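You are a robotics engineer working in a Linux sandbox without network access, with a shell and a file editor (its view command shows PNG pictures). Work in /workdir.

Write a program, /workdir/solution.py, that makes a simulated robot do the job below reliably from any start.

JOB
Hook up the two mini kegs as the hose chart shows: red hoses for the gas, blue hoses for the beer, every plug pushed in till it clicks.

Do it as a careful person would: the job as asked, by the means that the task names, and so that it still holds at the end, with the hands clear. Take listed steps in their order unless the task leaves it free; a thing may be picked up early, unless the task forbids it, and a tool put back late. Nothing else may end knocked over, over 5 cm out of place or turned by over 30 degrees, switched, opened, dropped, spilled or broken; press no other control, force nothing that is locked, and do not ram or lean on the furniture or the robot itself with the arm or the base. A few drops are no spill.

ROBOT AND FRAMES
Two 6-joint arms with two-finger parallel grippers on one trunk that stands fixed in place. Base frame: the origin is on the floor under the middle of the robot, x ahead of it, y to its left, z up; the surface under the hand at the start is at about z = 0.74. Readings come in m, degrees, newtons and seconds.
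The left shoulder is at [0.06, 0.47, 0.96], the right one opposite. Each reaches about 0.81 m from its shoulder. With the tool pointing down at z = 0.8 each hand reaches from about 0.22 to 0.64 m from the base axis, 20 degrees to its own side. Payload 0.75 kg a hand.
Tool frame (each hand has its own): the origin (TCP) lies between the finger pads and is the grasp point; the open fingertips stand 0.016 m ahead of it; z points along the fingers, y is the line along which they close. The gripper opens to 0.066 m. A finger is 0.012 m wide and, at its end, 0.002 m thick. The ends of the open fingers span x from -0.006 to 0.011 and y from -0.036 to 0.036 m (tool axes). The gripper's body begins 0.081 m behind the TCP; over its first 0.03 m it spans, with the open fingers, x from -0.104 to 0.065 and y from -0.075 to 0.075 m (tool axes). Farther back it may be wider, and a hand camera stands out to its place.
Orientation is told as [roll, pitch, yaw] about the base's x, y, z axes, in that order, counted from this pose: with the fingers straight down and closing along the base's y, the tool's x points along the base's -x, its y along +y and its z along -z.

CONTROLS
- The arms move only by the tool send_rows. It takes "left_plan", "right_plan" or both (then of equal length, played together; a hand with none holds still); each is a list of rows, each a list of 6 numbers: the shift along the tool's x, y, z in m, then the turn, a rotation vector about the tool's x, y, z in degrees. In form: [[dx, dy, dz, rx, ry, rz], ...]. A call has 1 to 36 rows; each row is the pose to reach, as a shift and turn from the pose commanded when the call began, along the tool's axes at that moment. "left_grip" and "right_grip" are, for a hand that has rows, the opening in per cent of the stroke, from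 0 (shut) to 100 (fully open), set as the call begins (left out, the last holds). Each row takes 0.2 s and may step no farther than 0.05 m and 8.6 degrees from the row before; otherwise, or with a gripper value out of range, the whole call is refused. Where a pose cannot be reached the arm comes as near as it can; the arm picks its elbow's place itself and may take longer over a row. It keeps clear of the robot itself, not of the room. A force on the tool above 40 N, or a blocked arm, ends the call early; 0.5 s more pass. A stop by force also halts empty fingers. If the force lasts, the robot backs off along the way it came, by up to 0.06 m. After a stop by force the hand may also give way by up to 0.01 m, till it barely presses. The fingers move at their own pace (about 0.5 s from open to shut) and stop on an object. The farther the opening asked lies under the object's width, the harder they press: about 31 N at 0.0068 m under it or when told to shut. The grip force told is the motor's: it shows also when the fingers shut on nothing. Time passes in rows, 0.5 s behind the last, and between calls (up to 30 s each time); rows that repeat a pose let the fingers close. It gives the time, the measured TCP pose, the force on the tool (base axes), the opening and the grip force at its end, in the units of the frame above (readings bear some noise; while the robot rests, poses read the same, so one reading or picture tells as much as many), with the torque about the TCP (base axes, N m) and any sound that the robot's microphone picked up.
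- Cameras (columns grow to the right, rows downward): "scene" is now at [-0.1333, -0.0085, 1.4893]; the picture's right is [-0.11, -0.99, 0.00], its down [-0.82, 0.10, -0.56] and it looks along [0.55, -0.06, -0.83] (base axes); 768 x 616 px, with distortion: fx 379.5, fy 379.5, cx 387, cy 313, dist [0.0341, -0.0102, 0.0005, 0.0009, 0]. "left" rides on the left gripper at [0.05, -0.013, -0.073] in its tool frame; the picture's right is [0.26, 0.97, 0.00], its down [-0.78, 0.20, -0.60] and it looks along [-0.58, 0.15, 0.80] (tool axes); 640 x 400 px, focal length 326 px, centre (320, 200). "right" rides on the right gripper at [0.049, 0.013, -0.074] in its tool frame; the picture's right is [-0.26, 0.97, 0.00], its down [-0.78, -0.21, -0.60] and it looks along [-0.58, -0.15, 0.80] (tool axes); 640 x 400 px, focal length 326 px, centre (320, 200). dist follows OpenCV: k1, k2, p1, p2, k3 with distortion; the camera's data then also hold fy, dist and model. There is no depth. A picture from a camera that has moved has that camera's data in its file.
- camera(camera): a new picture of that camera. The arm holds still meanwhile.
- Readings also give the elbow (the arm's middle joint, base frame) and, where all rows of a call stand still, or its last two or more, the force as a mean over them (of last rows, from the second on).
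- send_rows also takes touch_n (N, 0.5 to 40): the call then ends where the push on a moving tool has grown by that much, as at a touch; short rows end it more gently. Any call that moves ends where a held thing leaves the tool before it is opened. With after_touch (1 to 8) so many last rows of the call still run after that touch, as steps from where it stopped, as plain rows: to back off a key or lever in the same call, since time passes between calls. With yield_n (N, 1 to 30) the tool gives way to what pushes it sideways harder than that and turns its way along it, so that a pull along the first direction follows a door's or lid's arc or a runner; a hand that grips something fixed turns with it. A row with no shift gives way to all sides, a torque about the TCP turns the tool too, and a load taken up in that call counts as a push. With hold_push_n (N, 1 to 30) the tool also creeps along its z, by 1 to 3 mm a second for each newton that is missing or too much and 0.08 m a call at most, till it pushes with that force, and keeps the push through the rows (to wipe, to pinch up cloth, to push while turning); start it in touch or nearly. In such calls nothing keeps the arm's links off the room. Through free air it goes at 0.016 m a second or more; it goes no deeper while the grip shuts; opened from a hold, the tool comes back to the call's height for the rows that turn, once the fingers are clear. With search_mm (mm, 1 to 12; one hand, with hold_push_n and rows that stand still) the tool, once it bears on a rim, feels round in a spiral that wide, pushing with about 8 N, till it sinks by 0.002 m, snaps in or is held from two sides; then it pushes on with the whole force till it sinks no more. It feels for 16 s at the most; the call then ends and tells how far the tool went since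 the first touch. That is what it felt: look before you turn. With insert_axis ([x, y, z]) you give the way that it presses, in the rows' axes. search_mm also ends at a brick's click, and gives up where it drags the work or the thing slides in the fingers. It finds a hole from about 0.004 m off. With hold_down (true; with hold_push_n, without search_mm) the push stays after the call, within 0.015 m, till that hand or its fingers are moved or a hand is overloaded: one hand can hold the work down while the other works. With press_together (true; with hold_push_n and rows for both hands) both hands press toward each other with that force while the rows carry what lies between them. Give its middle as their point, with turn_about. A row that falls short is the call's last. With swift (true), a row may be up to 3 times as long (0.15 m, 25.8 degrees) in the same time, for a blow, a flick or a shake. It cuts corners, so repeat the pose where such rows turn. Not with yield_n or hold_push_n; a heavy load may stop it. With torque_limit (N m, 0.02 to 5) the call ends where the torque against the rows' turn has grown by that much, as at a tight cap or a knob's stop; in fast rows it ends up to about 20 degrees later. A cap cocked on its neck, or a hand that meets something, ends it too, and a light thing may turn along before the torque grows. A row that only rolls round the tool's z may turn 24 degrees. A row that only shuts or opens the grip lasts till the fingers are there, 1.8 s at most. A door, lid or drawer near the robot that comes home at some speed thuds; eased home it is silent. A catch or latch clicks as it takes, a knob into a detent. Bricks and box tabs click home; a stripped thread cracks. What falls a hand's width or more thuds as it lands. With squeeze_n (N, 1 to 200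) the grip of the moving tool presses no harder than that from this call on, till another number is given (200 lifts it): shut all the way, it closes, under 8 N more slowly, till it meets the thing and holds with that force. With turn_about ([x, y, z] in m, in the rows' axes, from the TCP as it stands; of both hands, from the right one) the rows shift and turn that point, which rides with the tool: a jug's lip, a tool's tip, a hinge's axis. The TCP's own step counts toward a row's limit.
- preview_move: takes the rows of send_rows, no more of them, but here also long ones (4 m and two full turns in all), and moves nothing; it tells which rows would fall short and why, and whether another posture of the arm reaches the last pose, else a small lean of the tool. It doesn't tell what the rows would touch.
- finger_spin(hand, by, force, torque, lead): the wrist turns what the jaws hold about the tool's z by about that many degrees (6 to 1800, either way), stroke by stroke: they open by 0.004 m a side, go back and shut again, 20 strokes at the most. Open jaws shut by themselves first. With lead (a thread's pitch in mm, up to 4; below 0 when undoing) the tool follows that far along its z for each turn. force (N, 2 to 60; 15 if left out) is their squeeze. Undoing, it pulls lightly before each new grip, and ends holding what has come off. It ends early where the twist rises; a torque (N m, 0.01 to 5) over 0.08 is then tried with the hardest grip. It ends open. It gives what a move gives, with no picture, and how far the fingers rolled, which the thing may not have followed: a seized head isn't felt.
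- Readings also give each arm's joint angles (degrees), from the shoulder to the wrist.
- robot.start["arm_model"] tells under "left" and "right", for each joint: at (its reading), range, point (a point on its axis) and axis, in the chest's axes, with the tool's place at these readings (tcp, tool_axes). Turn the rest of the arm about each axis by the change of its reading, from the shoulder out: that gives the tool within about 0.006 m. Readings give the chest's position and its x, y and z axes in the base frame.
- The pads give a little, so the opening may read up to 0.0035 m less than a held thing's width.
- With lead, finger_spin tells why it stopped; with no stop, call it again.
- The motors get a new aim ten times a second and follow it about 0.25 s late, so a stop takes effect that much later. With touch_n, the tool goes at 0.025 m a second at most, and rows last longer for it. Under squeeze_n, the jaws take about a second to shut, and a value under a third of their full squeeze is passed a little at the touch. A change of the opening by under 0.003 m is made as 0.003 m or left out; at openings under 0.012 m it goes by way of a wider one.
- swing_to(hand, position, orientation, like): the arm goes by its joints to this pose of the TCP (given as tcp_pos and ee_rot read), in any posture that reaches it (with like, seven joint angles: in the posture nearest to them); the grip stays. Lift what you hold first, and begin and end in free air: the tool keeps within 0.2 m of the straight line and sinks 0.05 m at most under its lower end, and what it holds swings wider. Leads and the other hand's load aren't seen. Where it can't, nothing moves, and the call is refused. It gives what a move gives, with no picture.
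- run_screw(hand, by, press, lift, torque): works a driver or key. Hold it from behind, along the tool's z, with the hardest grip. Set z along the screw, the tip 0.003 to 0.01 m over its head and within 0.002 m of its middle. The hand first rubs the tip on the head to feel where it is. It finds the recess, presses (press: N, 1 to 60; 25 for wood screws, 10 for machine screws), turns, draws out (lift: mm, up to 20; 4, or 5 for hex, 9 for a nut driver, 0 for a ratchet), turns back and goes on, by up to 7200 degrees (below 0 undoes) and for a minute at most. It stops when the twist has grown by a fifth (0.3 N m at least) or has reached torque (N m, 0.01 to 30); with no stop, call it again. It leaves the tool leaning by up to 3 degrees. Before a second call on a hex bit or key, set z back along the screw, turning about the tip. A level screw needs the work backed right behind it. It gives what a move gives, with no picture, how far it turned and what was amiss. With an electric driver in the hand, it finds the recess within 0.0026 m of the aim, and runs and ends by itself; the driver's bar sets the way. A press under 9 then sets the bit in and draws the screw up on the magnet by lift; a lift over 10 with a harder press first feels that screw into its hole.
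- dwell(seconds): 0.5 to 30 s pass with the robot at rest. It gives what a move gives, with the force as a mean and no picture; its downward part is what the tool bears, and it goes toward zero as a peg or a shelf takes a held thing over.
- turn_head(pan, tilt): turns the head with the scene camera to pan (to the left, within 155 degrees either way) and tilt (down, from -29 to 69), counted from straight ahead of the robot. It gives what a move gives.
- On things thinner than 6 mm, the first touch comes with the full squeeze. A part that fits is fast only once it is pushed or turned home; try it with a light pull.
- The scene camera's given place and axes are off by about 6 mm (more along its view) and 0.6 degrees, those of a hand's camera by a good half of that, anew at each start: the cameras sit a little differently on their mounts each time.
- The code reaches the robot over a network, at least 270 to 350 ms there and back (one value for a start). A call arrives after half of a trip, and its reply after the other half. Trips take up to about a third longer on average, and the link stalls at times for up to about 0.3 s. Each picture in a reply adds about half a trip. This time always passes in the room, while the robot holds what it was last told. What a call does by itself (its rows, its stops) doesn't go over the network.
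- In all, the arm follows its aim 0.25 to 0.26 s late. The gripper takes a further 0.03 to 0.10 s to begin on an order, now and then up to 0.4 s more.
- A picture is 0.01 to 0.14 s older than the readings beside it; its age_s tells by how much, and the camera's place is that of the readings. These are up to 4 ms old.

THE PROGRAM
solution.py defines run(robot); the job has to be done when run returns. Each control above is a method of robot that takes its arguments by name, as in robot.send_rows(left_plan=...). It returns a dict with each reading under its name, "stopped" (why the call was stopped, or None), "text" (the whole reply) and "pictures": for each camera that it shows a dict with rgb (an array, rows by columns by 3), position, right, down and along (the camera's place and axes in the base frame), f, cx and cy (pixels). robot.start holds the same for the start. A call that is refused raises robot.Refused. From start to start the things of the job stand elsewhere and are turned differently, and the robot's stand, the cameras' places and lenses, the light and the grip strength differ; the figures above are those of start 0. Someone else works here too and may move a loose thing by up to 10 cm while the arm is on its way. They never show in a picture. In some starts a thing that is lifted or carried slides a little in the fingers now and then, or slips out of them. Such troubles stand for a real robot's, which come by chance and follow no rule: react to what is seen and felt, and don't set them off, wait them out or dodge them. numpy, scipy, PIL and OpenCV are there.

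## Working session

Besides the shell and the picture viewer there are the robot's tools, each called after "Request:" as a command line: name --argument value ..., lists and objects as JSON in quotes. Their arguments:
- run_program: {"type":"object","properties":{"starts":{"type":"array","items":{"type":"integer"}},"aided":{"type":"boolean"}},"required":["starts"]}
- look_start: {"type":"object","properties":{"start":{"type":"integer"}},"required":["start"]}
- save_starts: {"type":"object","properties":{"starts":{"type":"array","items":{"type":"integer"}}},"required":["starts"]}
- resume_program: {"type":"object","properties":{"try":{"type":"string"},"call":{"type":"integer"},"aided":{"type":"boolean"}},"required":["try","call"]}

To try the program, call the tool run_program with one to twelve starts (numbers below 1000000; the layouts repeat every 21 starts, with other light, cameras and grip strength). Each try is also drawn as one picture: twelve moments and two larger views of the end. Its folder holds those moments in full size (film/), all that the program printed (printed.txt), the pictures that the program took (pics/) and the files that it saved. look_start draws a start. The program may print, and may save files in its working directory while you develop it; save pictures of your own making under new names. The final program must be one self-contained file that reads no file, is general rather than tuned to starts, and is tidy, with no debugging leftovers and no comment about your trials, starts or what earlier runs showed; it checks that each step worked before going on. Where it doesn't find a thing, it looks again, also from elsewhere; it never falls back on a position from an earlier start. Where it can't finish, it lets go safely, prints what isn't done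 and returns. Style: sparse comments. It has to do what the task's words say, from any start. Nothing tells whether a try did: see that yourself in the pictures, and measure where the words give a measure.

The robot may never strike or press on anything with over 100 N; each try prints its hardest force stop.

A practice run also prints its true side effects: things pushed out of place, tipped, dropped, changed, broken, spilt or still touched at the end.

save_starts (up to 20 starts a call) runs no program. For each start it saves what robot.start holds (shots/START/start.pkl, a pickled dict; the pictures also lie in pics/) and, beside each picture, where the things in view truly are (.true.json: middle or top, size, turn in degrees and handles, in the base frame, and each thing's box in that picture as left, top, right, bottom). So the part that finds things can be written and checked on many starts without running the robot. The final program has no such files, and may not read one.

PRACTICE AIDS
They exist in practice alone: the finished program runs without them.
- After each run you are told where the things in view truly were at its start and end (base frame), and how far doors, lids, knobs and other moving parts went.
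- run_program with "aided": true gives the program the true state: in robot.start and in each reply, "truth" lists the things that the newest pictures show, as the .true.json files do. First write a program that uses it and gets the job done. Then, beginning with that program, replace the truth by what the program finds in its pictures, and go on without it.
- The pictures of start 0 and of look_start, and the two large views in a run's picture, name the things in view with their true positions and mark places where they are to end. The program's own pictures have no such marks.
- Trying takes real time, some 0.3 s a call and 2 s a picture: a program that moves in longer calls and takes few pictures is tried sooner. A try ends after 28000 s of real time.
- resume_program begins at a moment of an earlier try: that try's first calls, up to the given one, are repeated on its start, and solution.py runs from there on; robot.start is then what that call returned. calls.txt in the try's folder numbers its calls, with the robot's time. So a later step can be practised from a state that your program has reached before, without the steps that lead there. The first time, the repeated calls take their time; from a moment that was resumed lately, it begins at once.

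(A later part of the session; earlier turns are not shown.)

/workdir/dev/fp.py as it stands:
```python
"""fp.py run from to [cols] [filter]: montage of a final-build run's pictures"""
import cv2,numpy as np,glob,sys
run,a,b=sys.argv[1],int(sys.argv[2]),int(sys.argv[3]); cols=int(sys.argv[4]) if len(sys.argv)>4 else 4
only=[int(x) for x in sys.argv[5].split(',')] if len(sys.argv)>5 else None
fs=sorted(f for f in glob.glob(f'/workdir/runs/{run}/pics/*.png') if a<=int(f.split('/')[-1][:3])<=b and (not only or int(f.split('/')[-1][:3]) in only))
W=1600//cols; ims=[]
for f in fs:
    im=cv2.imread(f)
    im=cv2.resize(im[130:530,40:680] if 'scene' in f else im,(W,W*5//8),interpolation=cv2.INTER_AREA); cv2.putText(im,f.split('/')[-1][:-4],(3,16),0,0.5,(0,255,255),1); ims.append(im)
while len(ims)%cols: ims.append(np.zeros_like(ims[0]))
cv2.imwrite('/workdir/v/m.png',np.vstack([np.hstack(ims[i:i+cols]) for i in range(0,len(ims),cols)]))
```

View /workdir/v/m.png

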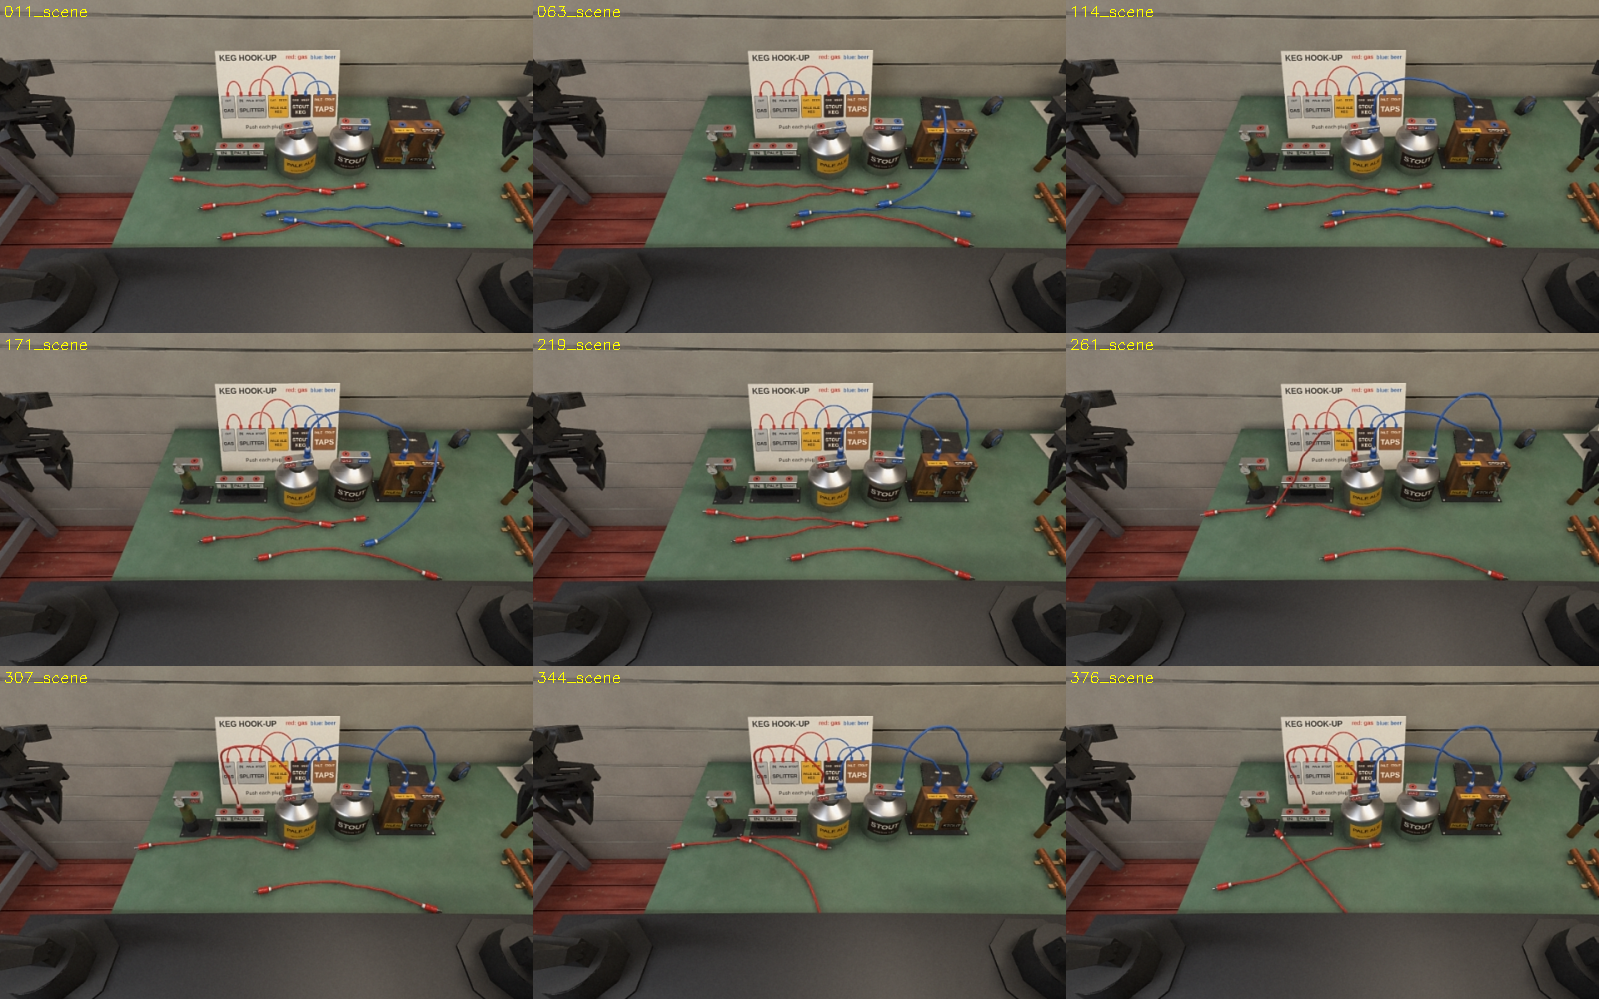

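```bash
cd /workdir; python3 dev/fp.py 058_start2101 307 421 6; sed -n 295,410p runs/058_start2101/calls.txt | cut -c1-110 | head -5; ls runs/058_start2101
```

```text
295 629.0 s send_rows
296 634.7 s send_rows
297 637.3 s send_rows
298 638.9 s send_rows
299 640.5 s send_rows
calls.txt
film
film.png
pics
printed.txt
solution.py
```

View /workdir/v/m.png

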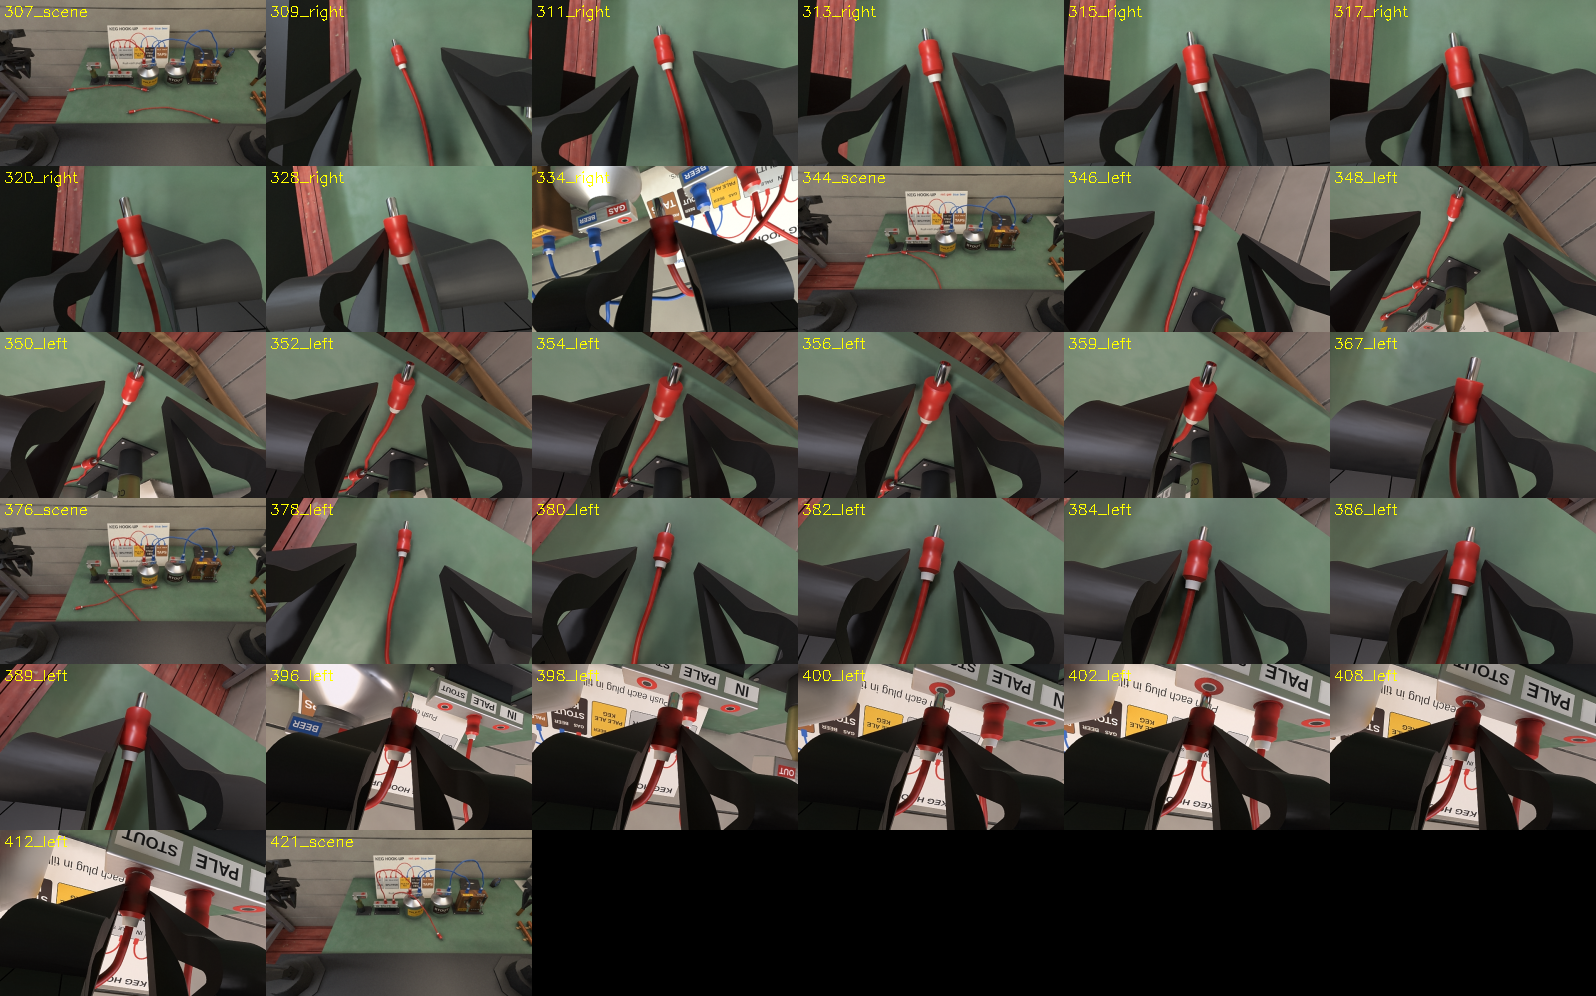

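```bash
cd /workdir; python3 dev/fp.py 058_start2114 472 599 6; cat runs/058_start2114/printed.txt; cat runs/058_start2114/calls.txt | tail -130 | awk '{printf "%s:%s:%s ", $1,$2,substr($4,1,4)}'
```

```text
Trying again: the plug sits badly in the fingers
Trying again: there is no room to grasp a plug
Trying again: a plug is not where it was
Trying again: the left arm was stopped: stopped in row 24 (left hand): the force on the tool passed its limit at 40 N (the readings are from after the stop); the commanded pose is now the measured one
Trying again: the left arm was stopped: stopped in row 15 (left hand): the force on the tool passed its limit at 40 N (the readings are from after the stop); the commanded pose is now the measured one
Trying again: the left arm was stopped: stopped in row 8 (left hand): the force on the tool passed its limit at 40 N (the readings are from after the stop); the commanded pose is now the measured one
All five hoses are plugged in.
460:1044.5:send 461:1046.7:send 462:1048.3:send 463:1050.3:send 464:1055.0:send 465:1059.4:send 466:1059.7:came 467:1068.3:send 468:1068.6:came 469:1070.5:send 470:1070.8:came 471:1072.6:send 472:1072.9:came 473:1074.7:send 474:1075.0:came 475:1076.6:send 476:1076.9:came 477:1078.7:send 478:1081.0:send 479:1081.2:came 480:1087.9:send 481:1091.7:send 482:1093.5:send 483:1095.9:send 484:1100.2:send 485:1100.5:came 486:1102.7:send 487:1103.0:came 488:1105.9:send 489:1106.2:came 490:1108.2:send 491:1108.5:came 492:1110.2:send 493:1111.6:send 494:1113.0:send 495:1118.8:send 496:1123.0:send 497:1124.8:send 498:1125.1:came 499:1127.1:send 500:1132.9:send 501:1135.0:send 502:1135.2:came 503:1137.3:send 504:1143.1:send 505:1145.2:send 506:1146.8:send 507:1148.8:send 508:1153.2:send 509:1157.1:send 510:1157.4:came 511:1167.4:send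 512:1167.7:came 513:1172.5:send 514:1174.2:send 515:1177.0:send 516:1183.8:send 517:1184.1:came 518:1194.4:send 519:1194.7:came 520:1203.3:send 521:1210.1:send 522:1210.4:came 523:1212.3:send 524:1212.6:came 525:1214.6:send 526:1214.9:came 527:1216.7:send 528:1217.0:came 529:1218.8:send 530:1219.2:came 531:1221.0:send 532:1223.4:send 533:1223.7:came 534:1232.2:send 535:1237.6:send 536:1239.2:send 537:1241.7:send 538:1245.8:send 539:1247.4:send 540:1249.8:send 541:1252.3:send 542:1254.0:send 543:1256.2:send 544:1259.0:send 545:1263.0:send 546:1264.1:swin 547:1264.4:came 548:1273.3:send 549:1273.6:came 550:1276.8:send 551:1277.1:came 552:1279.0:send 553:1279.3:came 554:1281.1:send 555:1281.4:came 556:1283.4:send 557:1283.7:came 558:1285.3:send 559:1285.6:came 560:1287.5:send 561:1289.9:send 562:1290.2:came 563:1295.5:send 564:1301.6:send 565:1301.9:came 566:1304.5:send 567:1304.8:came 568:1307.4:send 569:1307.7:came 570:1309.8:send 571:1310.1:came 572:1311.7:send 573:1313.1:send 574:1314.8:send 575:1320.7:send 576:1324.9:send 577:1326.7:send 578:1327.0:came 579:1329.2:send 580:1335.0:send 581:1337.0:send 582:1337.3:came 583:1339.4:send 584:1345.2:send 585:1347.2:send 586:1348.9:send 587:1350.9:send 588:1355.3:send 589:1359.4:send 
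```

View /workdir/v/m.png

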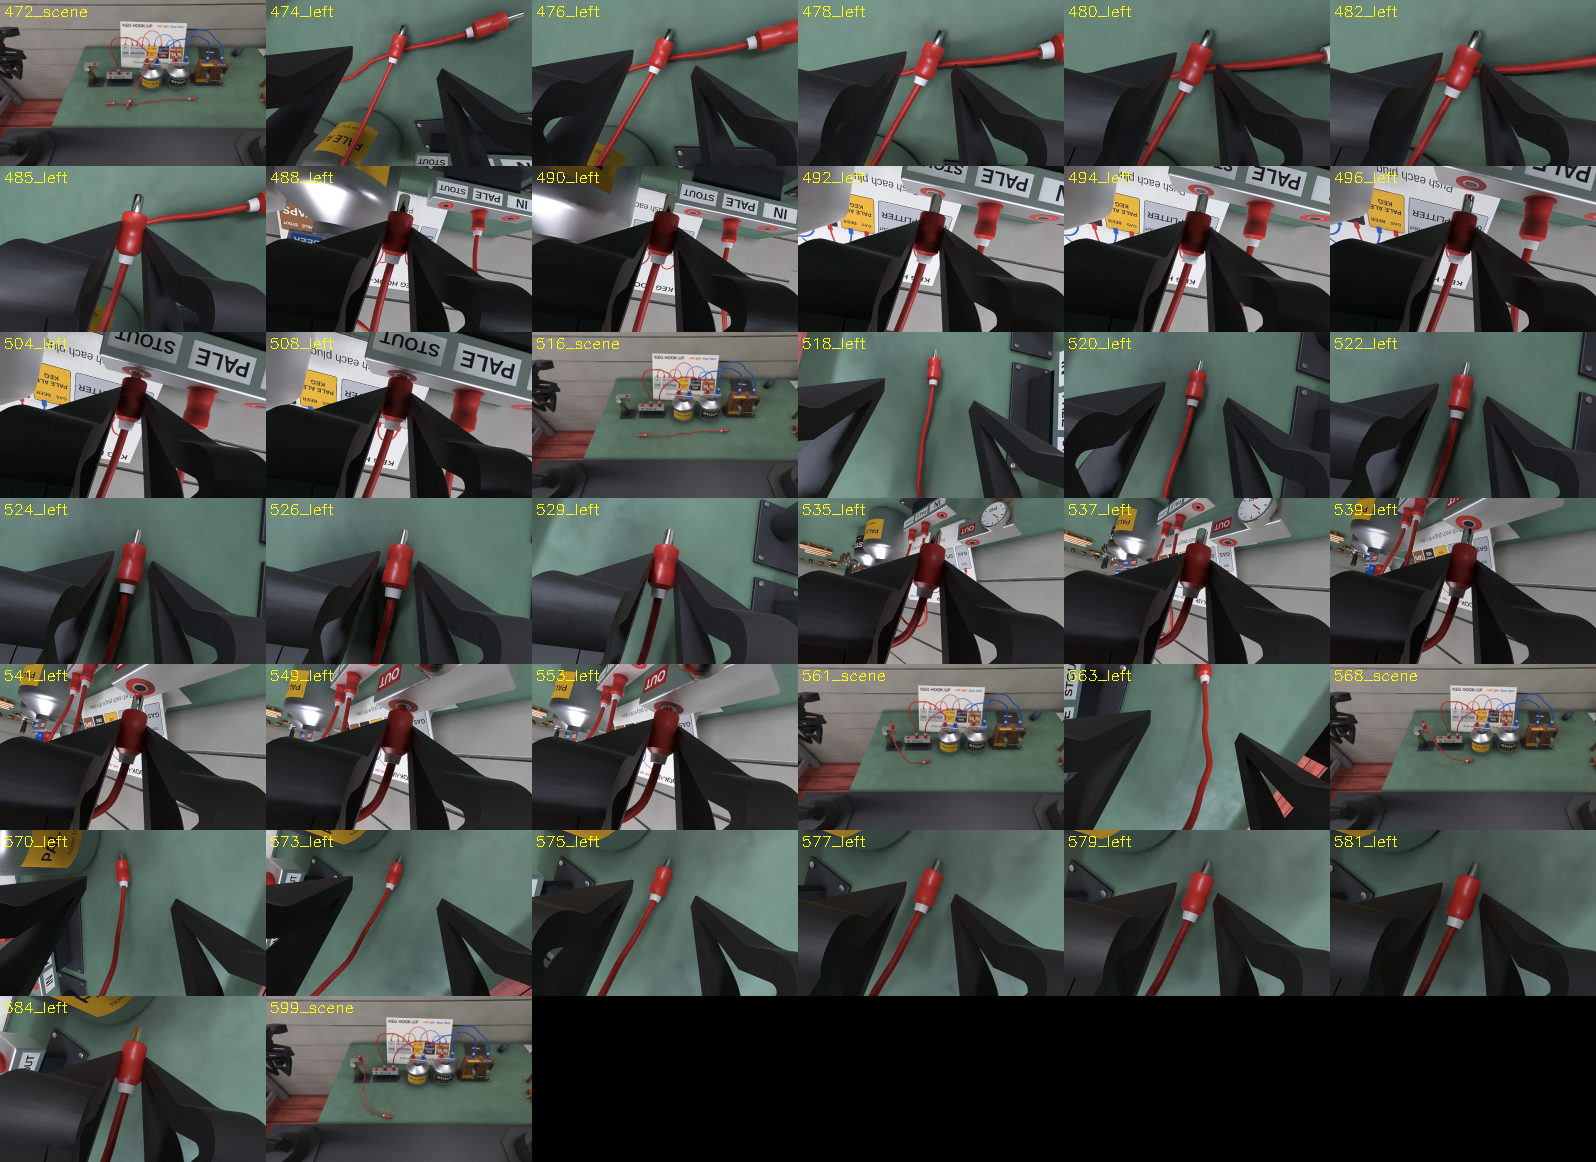

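```bash
cd /workdir; cp solution.py /tmp/sol_keep.py; cat > solution.py <<'EOF'
def run(robot):
    s = robot.start
    for k in ('left_tcp_pos','left_ee_rot','left_wrist_force','left_grip_width','left_joint angles','stopped','heard'):
        print(k, s.get(k))
    robot.camera(camera='scene')
    robot.camera(camera='left')
EOF
cat dev/p_arm.py | grep -v '#D$'
```

```text
# ---------------------------------------------------------------- arms

JOINTS = [0, 1, 3, 4, 5, 6]
STIFFNESS = np.array([160.0, 220.0, 370.0, 35.0, 105.0, 12.0])
# Degrees to each joint's end, and to a straight elbow and wrist: the least, the ample, and how much they matter.
STRAIN = np.array([[2, 1.5, 2, 20, 2, 4, 16, 9], [10, 5, 5, 40, 10, 14, 50, 30], [3, 3, 3, 3, 3, 3, 7, 3]])


def between(a, b, step, degrees):
    """Even steps from one pose to another."""
    shift, turn = b[0] - a[0], rotvec(b[1] @ a[1].T)
    n = int(max(norm(shift) / step, np.degrees(norm(turn)) / degrees)) + 1
    return [(a[0] + shift * t, rot(turn * t) @ a[1]) for t in np.arange(1, n + 1) / n]


class Arm:
    """Kinematics and motion of one arm. It keeps track of the pose that was last commanded."""

    def __init__(self, job, side):
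        self.job, self.side = job, side
        start = job.robot.start
        model = start['arm_model'][side]
        at = np.radians(model['at'])[JOINTS]
        self.range = np.radians(model['range'])[JOINTS]
        points = np.array(model['point'])[JOINTS] + start['chest position']
        axes = unit(model['axis'])[JOINTS]
        tcp = np.array(model['tcp']) + start['chest position']
        self.shoulder = points[1]
        upper, fore = points[2] - points[1], points[4] - points[2]
        self.lengths = norm(upper), norm(fore), norm(tcp - points[4])
        out = unit((points[4] - points[1]) * [1, 1, 0])
        side_axis = np.cross(UP, out)
        self.signs = np.sign([axes[0] @ UP, axes[1] @ side_axis, axes[2] @ side_axis, axes[3] @ fore,
                              axes[4] @ side_axis, axes[5] @ (tcp - points[4])])
        self.zero = np.zeros(6)
        self.zero = at - self.joints_for(tcp, Rotation.from_matrix(np.transpose(model['tool_axes'])).as_matrix())
        self.aim, self.aim_known, self.shifts = self.pose, False, []
        self.left = 1 if side == 'left' else -1
        self.eye = (start['pictures'][side]['position'] - self.pose[0]) @ self.pose[1]

    def chain(self, q):
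        """Joint places, joint axes and the tool's pose."""
        a = (q - self.zero) * self.signs
        X, Y = np.eye(3)[:2]
        base = rot(UP * a[0])
        upper = base @ rot(Y * a[1])
        fore = upper @ rot(Y * a[2])
        roll = fore @ rot(X * a[3])
        hand = roll @ rot(Y * a[4]) @ rot(X * a[5])
        elbow = self.shoulder + upper[:, 0] * self.lengths[0]
        wrist = elbow + fore[:, 0] * self.lengths[1]
        places = np.array([self.shoulder, self.shoulder, elbow, wrist, wrist, wrist])
        axes = np.array([UP, base[:, 1], base[:, 1], fore[:, 0], roll[:, 1], hand[:, 0]]) * self.signs[:, None]
        return places, axes, wrist + hand[:, 0] * self.lengths[2], hand[:, ::-1] * [-1, 1, 1]

    def pose_for(self, q):
        return self.chain(q)[2:]

    def joints_for(self, p, R):
        """The elbow-up, wrist-down solution, or None out of reach."""
        l1, l2, l3 = self.lengths
        w = p - R[:, 2] * l3 - self.shoulder
        d = norm(w)
        if not 0.1 < d < l1 + l2:
            return None
        yaw = np.arctan2(w[1], w[0])
        lift = -np.arctan2(w[2], np.hypot(w[0], w[1])) - np.arccos((l1 * l1 + d * d - l2 * l2) / (2 * l1 * d))
        bend = np.pi - np.arccos((l1 * l1 + l2 * l2 - d * d) / (2 * l1 * l2))
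        M = (rot(UP * yaw) @ rot([0, lift + bend, 0])).T @ (R * [-1, 1, 1])[:, ::-1]
        wrist = np.arctan2(M[1, 0], -M[2, 0]), np.arccos(np.clip(M[0, 0], -1, 1)), np.arctan2(M[0, 1], M[0, 2])
        return np.r_[yaw, lift, bend, wrist] * self.signs + self.zero

    def jacobian(self, q):
        places, axes, p, _ = self.chain(q)
        return np.cross(axes, p - places).T

    def likely_shift(self, place):
        """How far off this arm's readings put things near a place, going by the sockets that it has reached."""
        weights = np.array([np.exp(-(norm(socket - place) / 0.13) ** 2) for socket, _ in self.shifts])
        return weights @ np.reshape([shift for _, shift in self.shifts], (-1, 3)) / (weights.sum() + 0.15)

    def reading(self, name):
        return self.job.state[f'{self.side}_{name}']

    @property
    def pose(self):
        turn = Rotation.from_euler('xyz', self.reading('ee_rot'), degrees=True).as_matrix()
        return np.array(self.reading('tcp_pos'), float), turn @ TOOL_DOWN

    @property
    def q(self):
        q = self.joints_for(*self.pose)
        return np.radians(self.reading('joint angles'))[JOINTS] if q is None else q

    def slack(self, q):
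        """Middle and half width of the band in which a joint's aim can move while friction holds the joint."""
        reach = norm((self.pose_for(q)[0] - self.shoulder)[:2])
        middle = np.array([0, -2.6 * reach, -0.35, 0, 0, 0]) * self.signs
        return np.radians(middle), np.radians([0.17, 0.25 + 1.5 * reach, 0.42, 0.22, 0.3, 0.22])

    def strain(self, p, R):
        """How awkward a pose is: 0 well within reach, infinite out of it."""
        q = self.joints_for(p, R)
        if q is None:
            return np.inf
        spare = np.degrees(np.r_[np.minimum(q - self.range[:, 0], self.range[:, 1] - q), (q - self.zero)[[2, 4]]])
        least, ample, weight = STRAIN
        return np.inf if (spare < least).any() else weight @ np.clip((ample - spare) / (ample - least), 0, 1) ** 2

    def can_nudge(self, p, R):
        """Whether the straight way to a pose keeps off the joints' ends and off a straight wrist."""
        return all(np.isfinite(self.strain(*step)) for step in between(self.pose, (p, R), 0.01, 3))

    def swing(self, p, R):
        orientation = Rotation.from_matrix(R @ TOOL_DOWN).as_euler('xyz', degrees=True)
        reply = self.job.call('swing_to', hand=self.side, position=list(p), orientation=list(orientation))
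        self.aim, self.aim_known = (np.array(p, float), R), not reply['stopped']

    def send(self, aims, grip=None, **options):
        aims = [pose for a, b in zip([self.aim] + aims, aims) for pose in between(a, b, 0.048, 8.3)]
        for i in range(0, len(aims), 36):
            p0, R0 = self.aim
            rows = [[*R0.T @ (p - p0), *np.degrees(rotvec(R0.T @ R))] for p, R in aims[i:i + 36]]
            order = {f'{self.side}_plan': rows}
            if grip is not None:
                order[f'{self.side}_grip'] = grip
            reply = self.job.call('send_rows', **order, **options)
            self.aim = aims[i:i + 36][-1]
            stop = reply['stopped'] or next((reply[key] for key in reply if 'out of reach' in key), None)
            if stop:
                self.aim, self.aim_known = self.pose, False
                raise Trouble(f'the {self.side} arm was stopped: {stop}')

    def grip(self, opening, squeeze=200):
        self.send([self.aim] * 3, opening, squeeze_n=squeeze)

    def solve(self, p, R):
        q = self.joints_for(p, R)
        if q is None:
            raise Trouble(f"a place is out of the {self.side} arm's reach")
        return q

    def trace(self, poses, grip=None):
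        """Moves through the poses, leading each joint's aim past the friction that holds the joint back."""
        q, aims = self.q, []
        lead = self.solve(*self.aim) - q
        for pose in poses:
            goal = self.solve(*pose)
            middle, half = self.slack(goal)
            share = np.clip(np.abs(goal - q) / np.radians(0.06), 0, 1)
            lead = lead + share * (middle + half * np.sign(goal - q) - lead)
            aims.append(self.pose_for(goal + lead))
            q = goal
        self.send(aims + aims[-1:] * 2, grip)

    def nudge(self, p, R, step=0.02, grip=None):
        self.trace(between(self.pose, (p, R), step, 4), grip)

    def rise(self, way, step):
        """Moves that way, and also towards the shoulder if the arm is at full stretch."""
        p, R = self.pose
        goals = [p + way + share * norm(way) * unit(self.shoulder - p) for share in (0, 0.3, 0.6, 1)]
        self.nudge(next((goal for goal in goals if self.joints_for(goal, R) is not None), p), R, step)

    def sweep(self, p, R):
        """The poses on a straight line of the joints from here to there."""
        a, b = self.q, self.solve(p, R)
        n = int(max(norm(p - self.pose[0]) / 0.025, np.degrees(np.abs(b - a).max()) / 5)) + 1
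        return [self.pose_for(a + (b - a) * t) for t in np.arange(1, n + 1) / n]

    def press(self, down, force, turns, sway=0):
        """Pushes along a direction while a small sideways force and a lean circle round, so that nothing wedges."""
        q, (p, R) = self.q, self.pose
        middle, half = self.slack(q)
        sink = self.solve(p + 0.002 * down, R) - q
        friction = middle + 0.5 * half * np.clip(sink / np.radians(0.1), -1, 1)
        phi = np.arange(8 * turns + 1)[:, None] * np.pi / 4
        a, b = across(down)
        ways = np.clip(np.minimum(1.5 * phi / phi[-1], phi[::-1]), 0, 1) * (np.cos(phi) * a + np.sin(phi) * b)
        aims = []
        for way in ways:
            lean = rot(np.cross(way, down) * np.radians(sway))
            goal = self.joints_for(p + 0.022 * down - lean @ (0.02 * down), lean @ R)
            goal = q + sink if goal is None else goal
            aims.append(self.pose_for(goal + friction + (force * down + 3.5 * way) @ self.jacobian(q) / STIFFNESS))
        self.send(aims)

    def relax(self):
        rest = self.pose_for(self.q + self.slack(self.q)[0])
        self.send(between(self.aim, rest, 0.01, 4) + [rest] * 2)
```

Request:
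resume_program --try "058_start2114" --call 534

```text
start 2114: the program ran to its end; ended at 1233 s after 2 calls; force stops 0; side effects: kl red hose2 b is still touched; kl red hose2 is still touched; picture: runs/059_start2114/film.png
truly, at the start (base frame, m): red gas hose middle [0.378, 0.097, 0.747]; red plug middle [0.433, 0.328, 0.749], turned 167.0 degrees; red plug middle [0.255, -0.102, 0.753], turned 157.0 degrees; red gas hose middle [0.373, -0.038, 0.744]; red plug middle [0.358, 0.202, 0.749], turned -176.0 degrees; red plug middle [0.39, -0.279, 0.749], turned -175.0 degrees; red gas hose middle [0.242, 0.006, 0.745]; red plug middle [0.223, 0.246, 0.75], turned -88.0 degrees; red plug middle [0.295, -0.226, 0.75], turned -69.0 degrees; blue beer hose middle [0.437, -0.106, 0.744]; blue plug middle [0.455, 0.134, 0.749], turned 174.0 degrees; blue plug middle [0.423, -0.346, 0.749], turned 173.0 degrees; blue beer hose middle [0.273, -0.084, 0.744]; blue plug middle [0.289, 0.155, 0.749], turned 167.0 degrees; blue plug middle [0.271, -0.325, 0.749], turned 178.0 degrees; pale ale keg middle [0.475, -0.03, 0.835], turned -94.0 degrees
truly, at the end (base frame, m): red gas hose middle [0.53, 0.107, 0.994]; red plug middle [0.52, 0.155, 0.832], turned -54.0 degrees; red plug middle [0.516, -0.012, 0.933], turned -153.0 degrees; red gas hose middle [0.393, 0.129, 0.939]; red plug middle [0.518, 0.28, 0.911], turned -61.0 degrees; red plug middle [0.381, 0.059, 0.884], turned -4.0 degrees; red gas hose middle [0.508, -0.014, 0.987]; red plug middle [0.52, -0.169, 0.933], turned 0.0 degrees; blue beer hose middle [0.547, -0.309, 1.028]; blue plug middle [0.519, -0.225, 0.933], turned 180.0 degrees; blue plug middle [0.548, -0.435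, 0.9], turned -101.0 degrees; blue beer hose middle [0.535, -0.223, 1.021]; blue plug middle [0.508, -0.067, 0.933], turned 6.0 degrees; blue plug middle [0.548, -0.355, 0.9], turned -136.0 degrees; pale ale keg middle [0.512, -0.04, 0.831], turned -98.0 degrees; stout keg middle [0.52, -0.197, 0.831], turned -92.0 degrees
truly, parts that move: pale ale tap handle turns from 0 (shut) to 35 (open) degrees: 0 at the start, 0 to 0 on the way, 0 at the end; stout tap handle turns from 0 (shut) to 35 (open) degrees: 0 at the start, 0 to 0 on the way, 0 at the end
left_tcp_pos [0.3785, 0.0613, 0.8981]
left_ee_rot [23.0, -10.6, -59.9]
left_wrist_force [4.5, 6.9, -7.6]
left_grip_width 0.0164
left_joint angles [60.8, 29.9, 0.0, 82.0, -26.7, 60.8, 14.7]
stopped None
heard None
```

Request:
resume_program --try "058_start2114" --call 535

```text
start 2114: the program ran to its end; ended at 1239 s after 2 calls; force stops 1, the hardest at 40 N; side effects: kl red hose2 b is still touched; kl red hose2 is still touched; picture: runs/060_start2114/film.png
truly, at the start (base frame, m): red gas hose middle [0.378, 0.097, 0.747]; red plug middle [0.433, 0.328, 0.749], turned 167.0 degrees; red plug middle [0.255, -0.102, 0.753], turned 157.0 degrees; red gas hose middle [0.373, -0.038, 0.744]; red plug middle [0.358, 0.202, 0.749], turned -176.0 degrees; red plug middle [0.39, -0.279, 0.749], turned -175.0 degrees; red gas hose middle [0.242, 0.006, 0.745]; red plug middle [0.223, 0.246, 0.75], turned -88.0 degrees; red plug middle [0.295, -0.226, 0.75], turned -69.0 degrees; blue beer hose middle [0.437, -0.106, 0.744]; blue plug middle [0.455, 0.134, 0.749], turned 174.0 degrees; blue plug middle [0.423, -0.346, 0.749], turned 173.0 degrees; blue beer hose middle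 [0.273, -0.084, 0.744]; blue plug middle [0.289, 0.155, 0.749], turned 167.0 degrees; blue plug middle [0.271, -0.325, 0.749], turned 178.0 degrees; pale ale keg middle [0.475, -0.03, 0.835], turned -94.0 degrees
truly, at the end (base frame, m): red gas hose middle [0.53, 0.107, 0.994]; red plug middle [0.52, 0.155, 0.832], turned -54.0 degrees; red plug middle [0.516, -0.012, 0.933], turned -153.0 degrees; red gas hose middle [0.435, 0.144, 0.973]; red plug middle [0.431, 0.107, 0.931], turned 99.0 degrees; red gas hose middle [0.508, -0.014, 0.987]; red plug middle [0.519, 0.103, 0.832], turned -94.0 degrees; red plug middle [0.52, -0.169, 0.933], turned 0.0 degrees; blue beer hose middle [0.547, -0.309, 1.028]; blue plug middle [0.519, -0.225, 0.933], turned 180.0 degrees; blue plug middle [0.548, -0.435, 0.9], turned -101.0 degrees; blue beer hose middle [0.535, -0.223, 1.021]; blue plug middle [0.508, -0.067, 0.933], turned 6.0 degrees; blue plug middle [0.548, -0.355, 0.9], turned -136.0 degrees; pale ale keg middle [0.512, -0.04, 0.831], turned -98.0 degrees; stout tap handle middle [0.478, -0.435, 0.895], turned to 0.0 degrees (shut 0.0, open 35.0)
truly, parts that move: stout tap handle turns from 0 (shut) to 35 (open) degrees: 0 at the start, 0 to 0 on the way, 0 at the end; pale ale tap handle turns from 0 (shut) to 35 (open) degrees: 0 at the start, 0 to 0 on the way, 0 at the end
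left_tcp_pos [0.4278, 0.1128, 0.9466]
left_ee_rot [-10.9, -21.2, 60.3]
left_wrist_force [10.9, -5.7, 2.0]
left_grip_width 0.0164
left_joint angles [53.1, 30.9, 0.0, 70.1, -24.1, 78.1, 116.2]
stopped stopped in row 24 (left hand): the force on the tool passed its limit at 40 N (the readings are from after the stop); the commanded pose is now the measured one
heard None
```

```bash
cd /workdir; ls runs/059_start2114/pics runs/060_start2114/pics; python3 -c "
import cv2,glob,numpy as np
fs=[sorted(glob.glob(f'runs/{r}_start2114/pics/*{c}.png'))[-1] for r in ('059','060') for c in ('scene','left')]
ims=[cv2.resize(cv2.imread(f)[100:500,64:704] if 'scene' in f else cv2.imread(f),(800,500)) for f in fs]
cv2.imwrite('v/m.png',np.vstack([np.hstack(ims[:2]),np.hstack(ims[2:])]))"
```

```text
runs/059_start2114/pics:
593_scene.json
593_scene.png
594_left.json
594_left.png

runs/060_start2114/pics:
595_scene.json
595_scene.png
596_left.json
596_left.png
```

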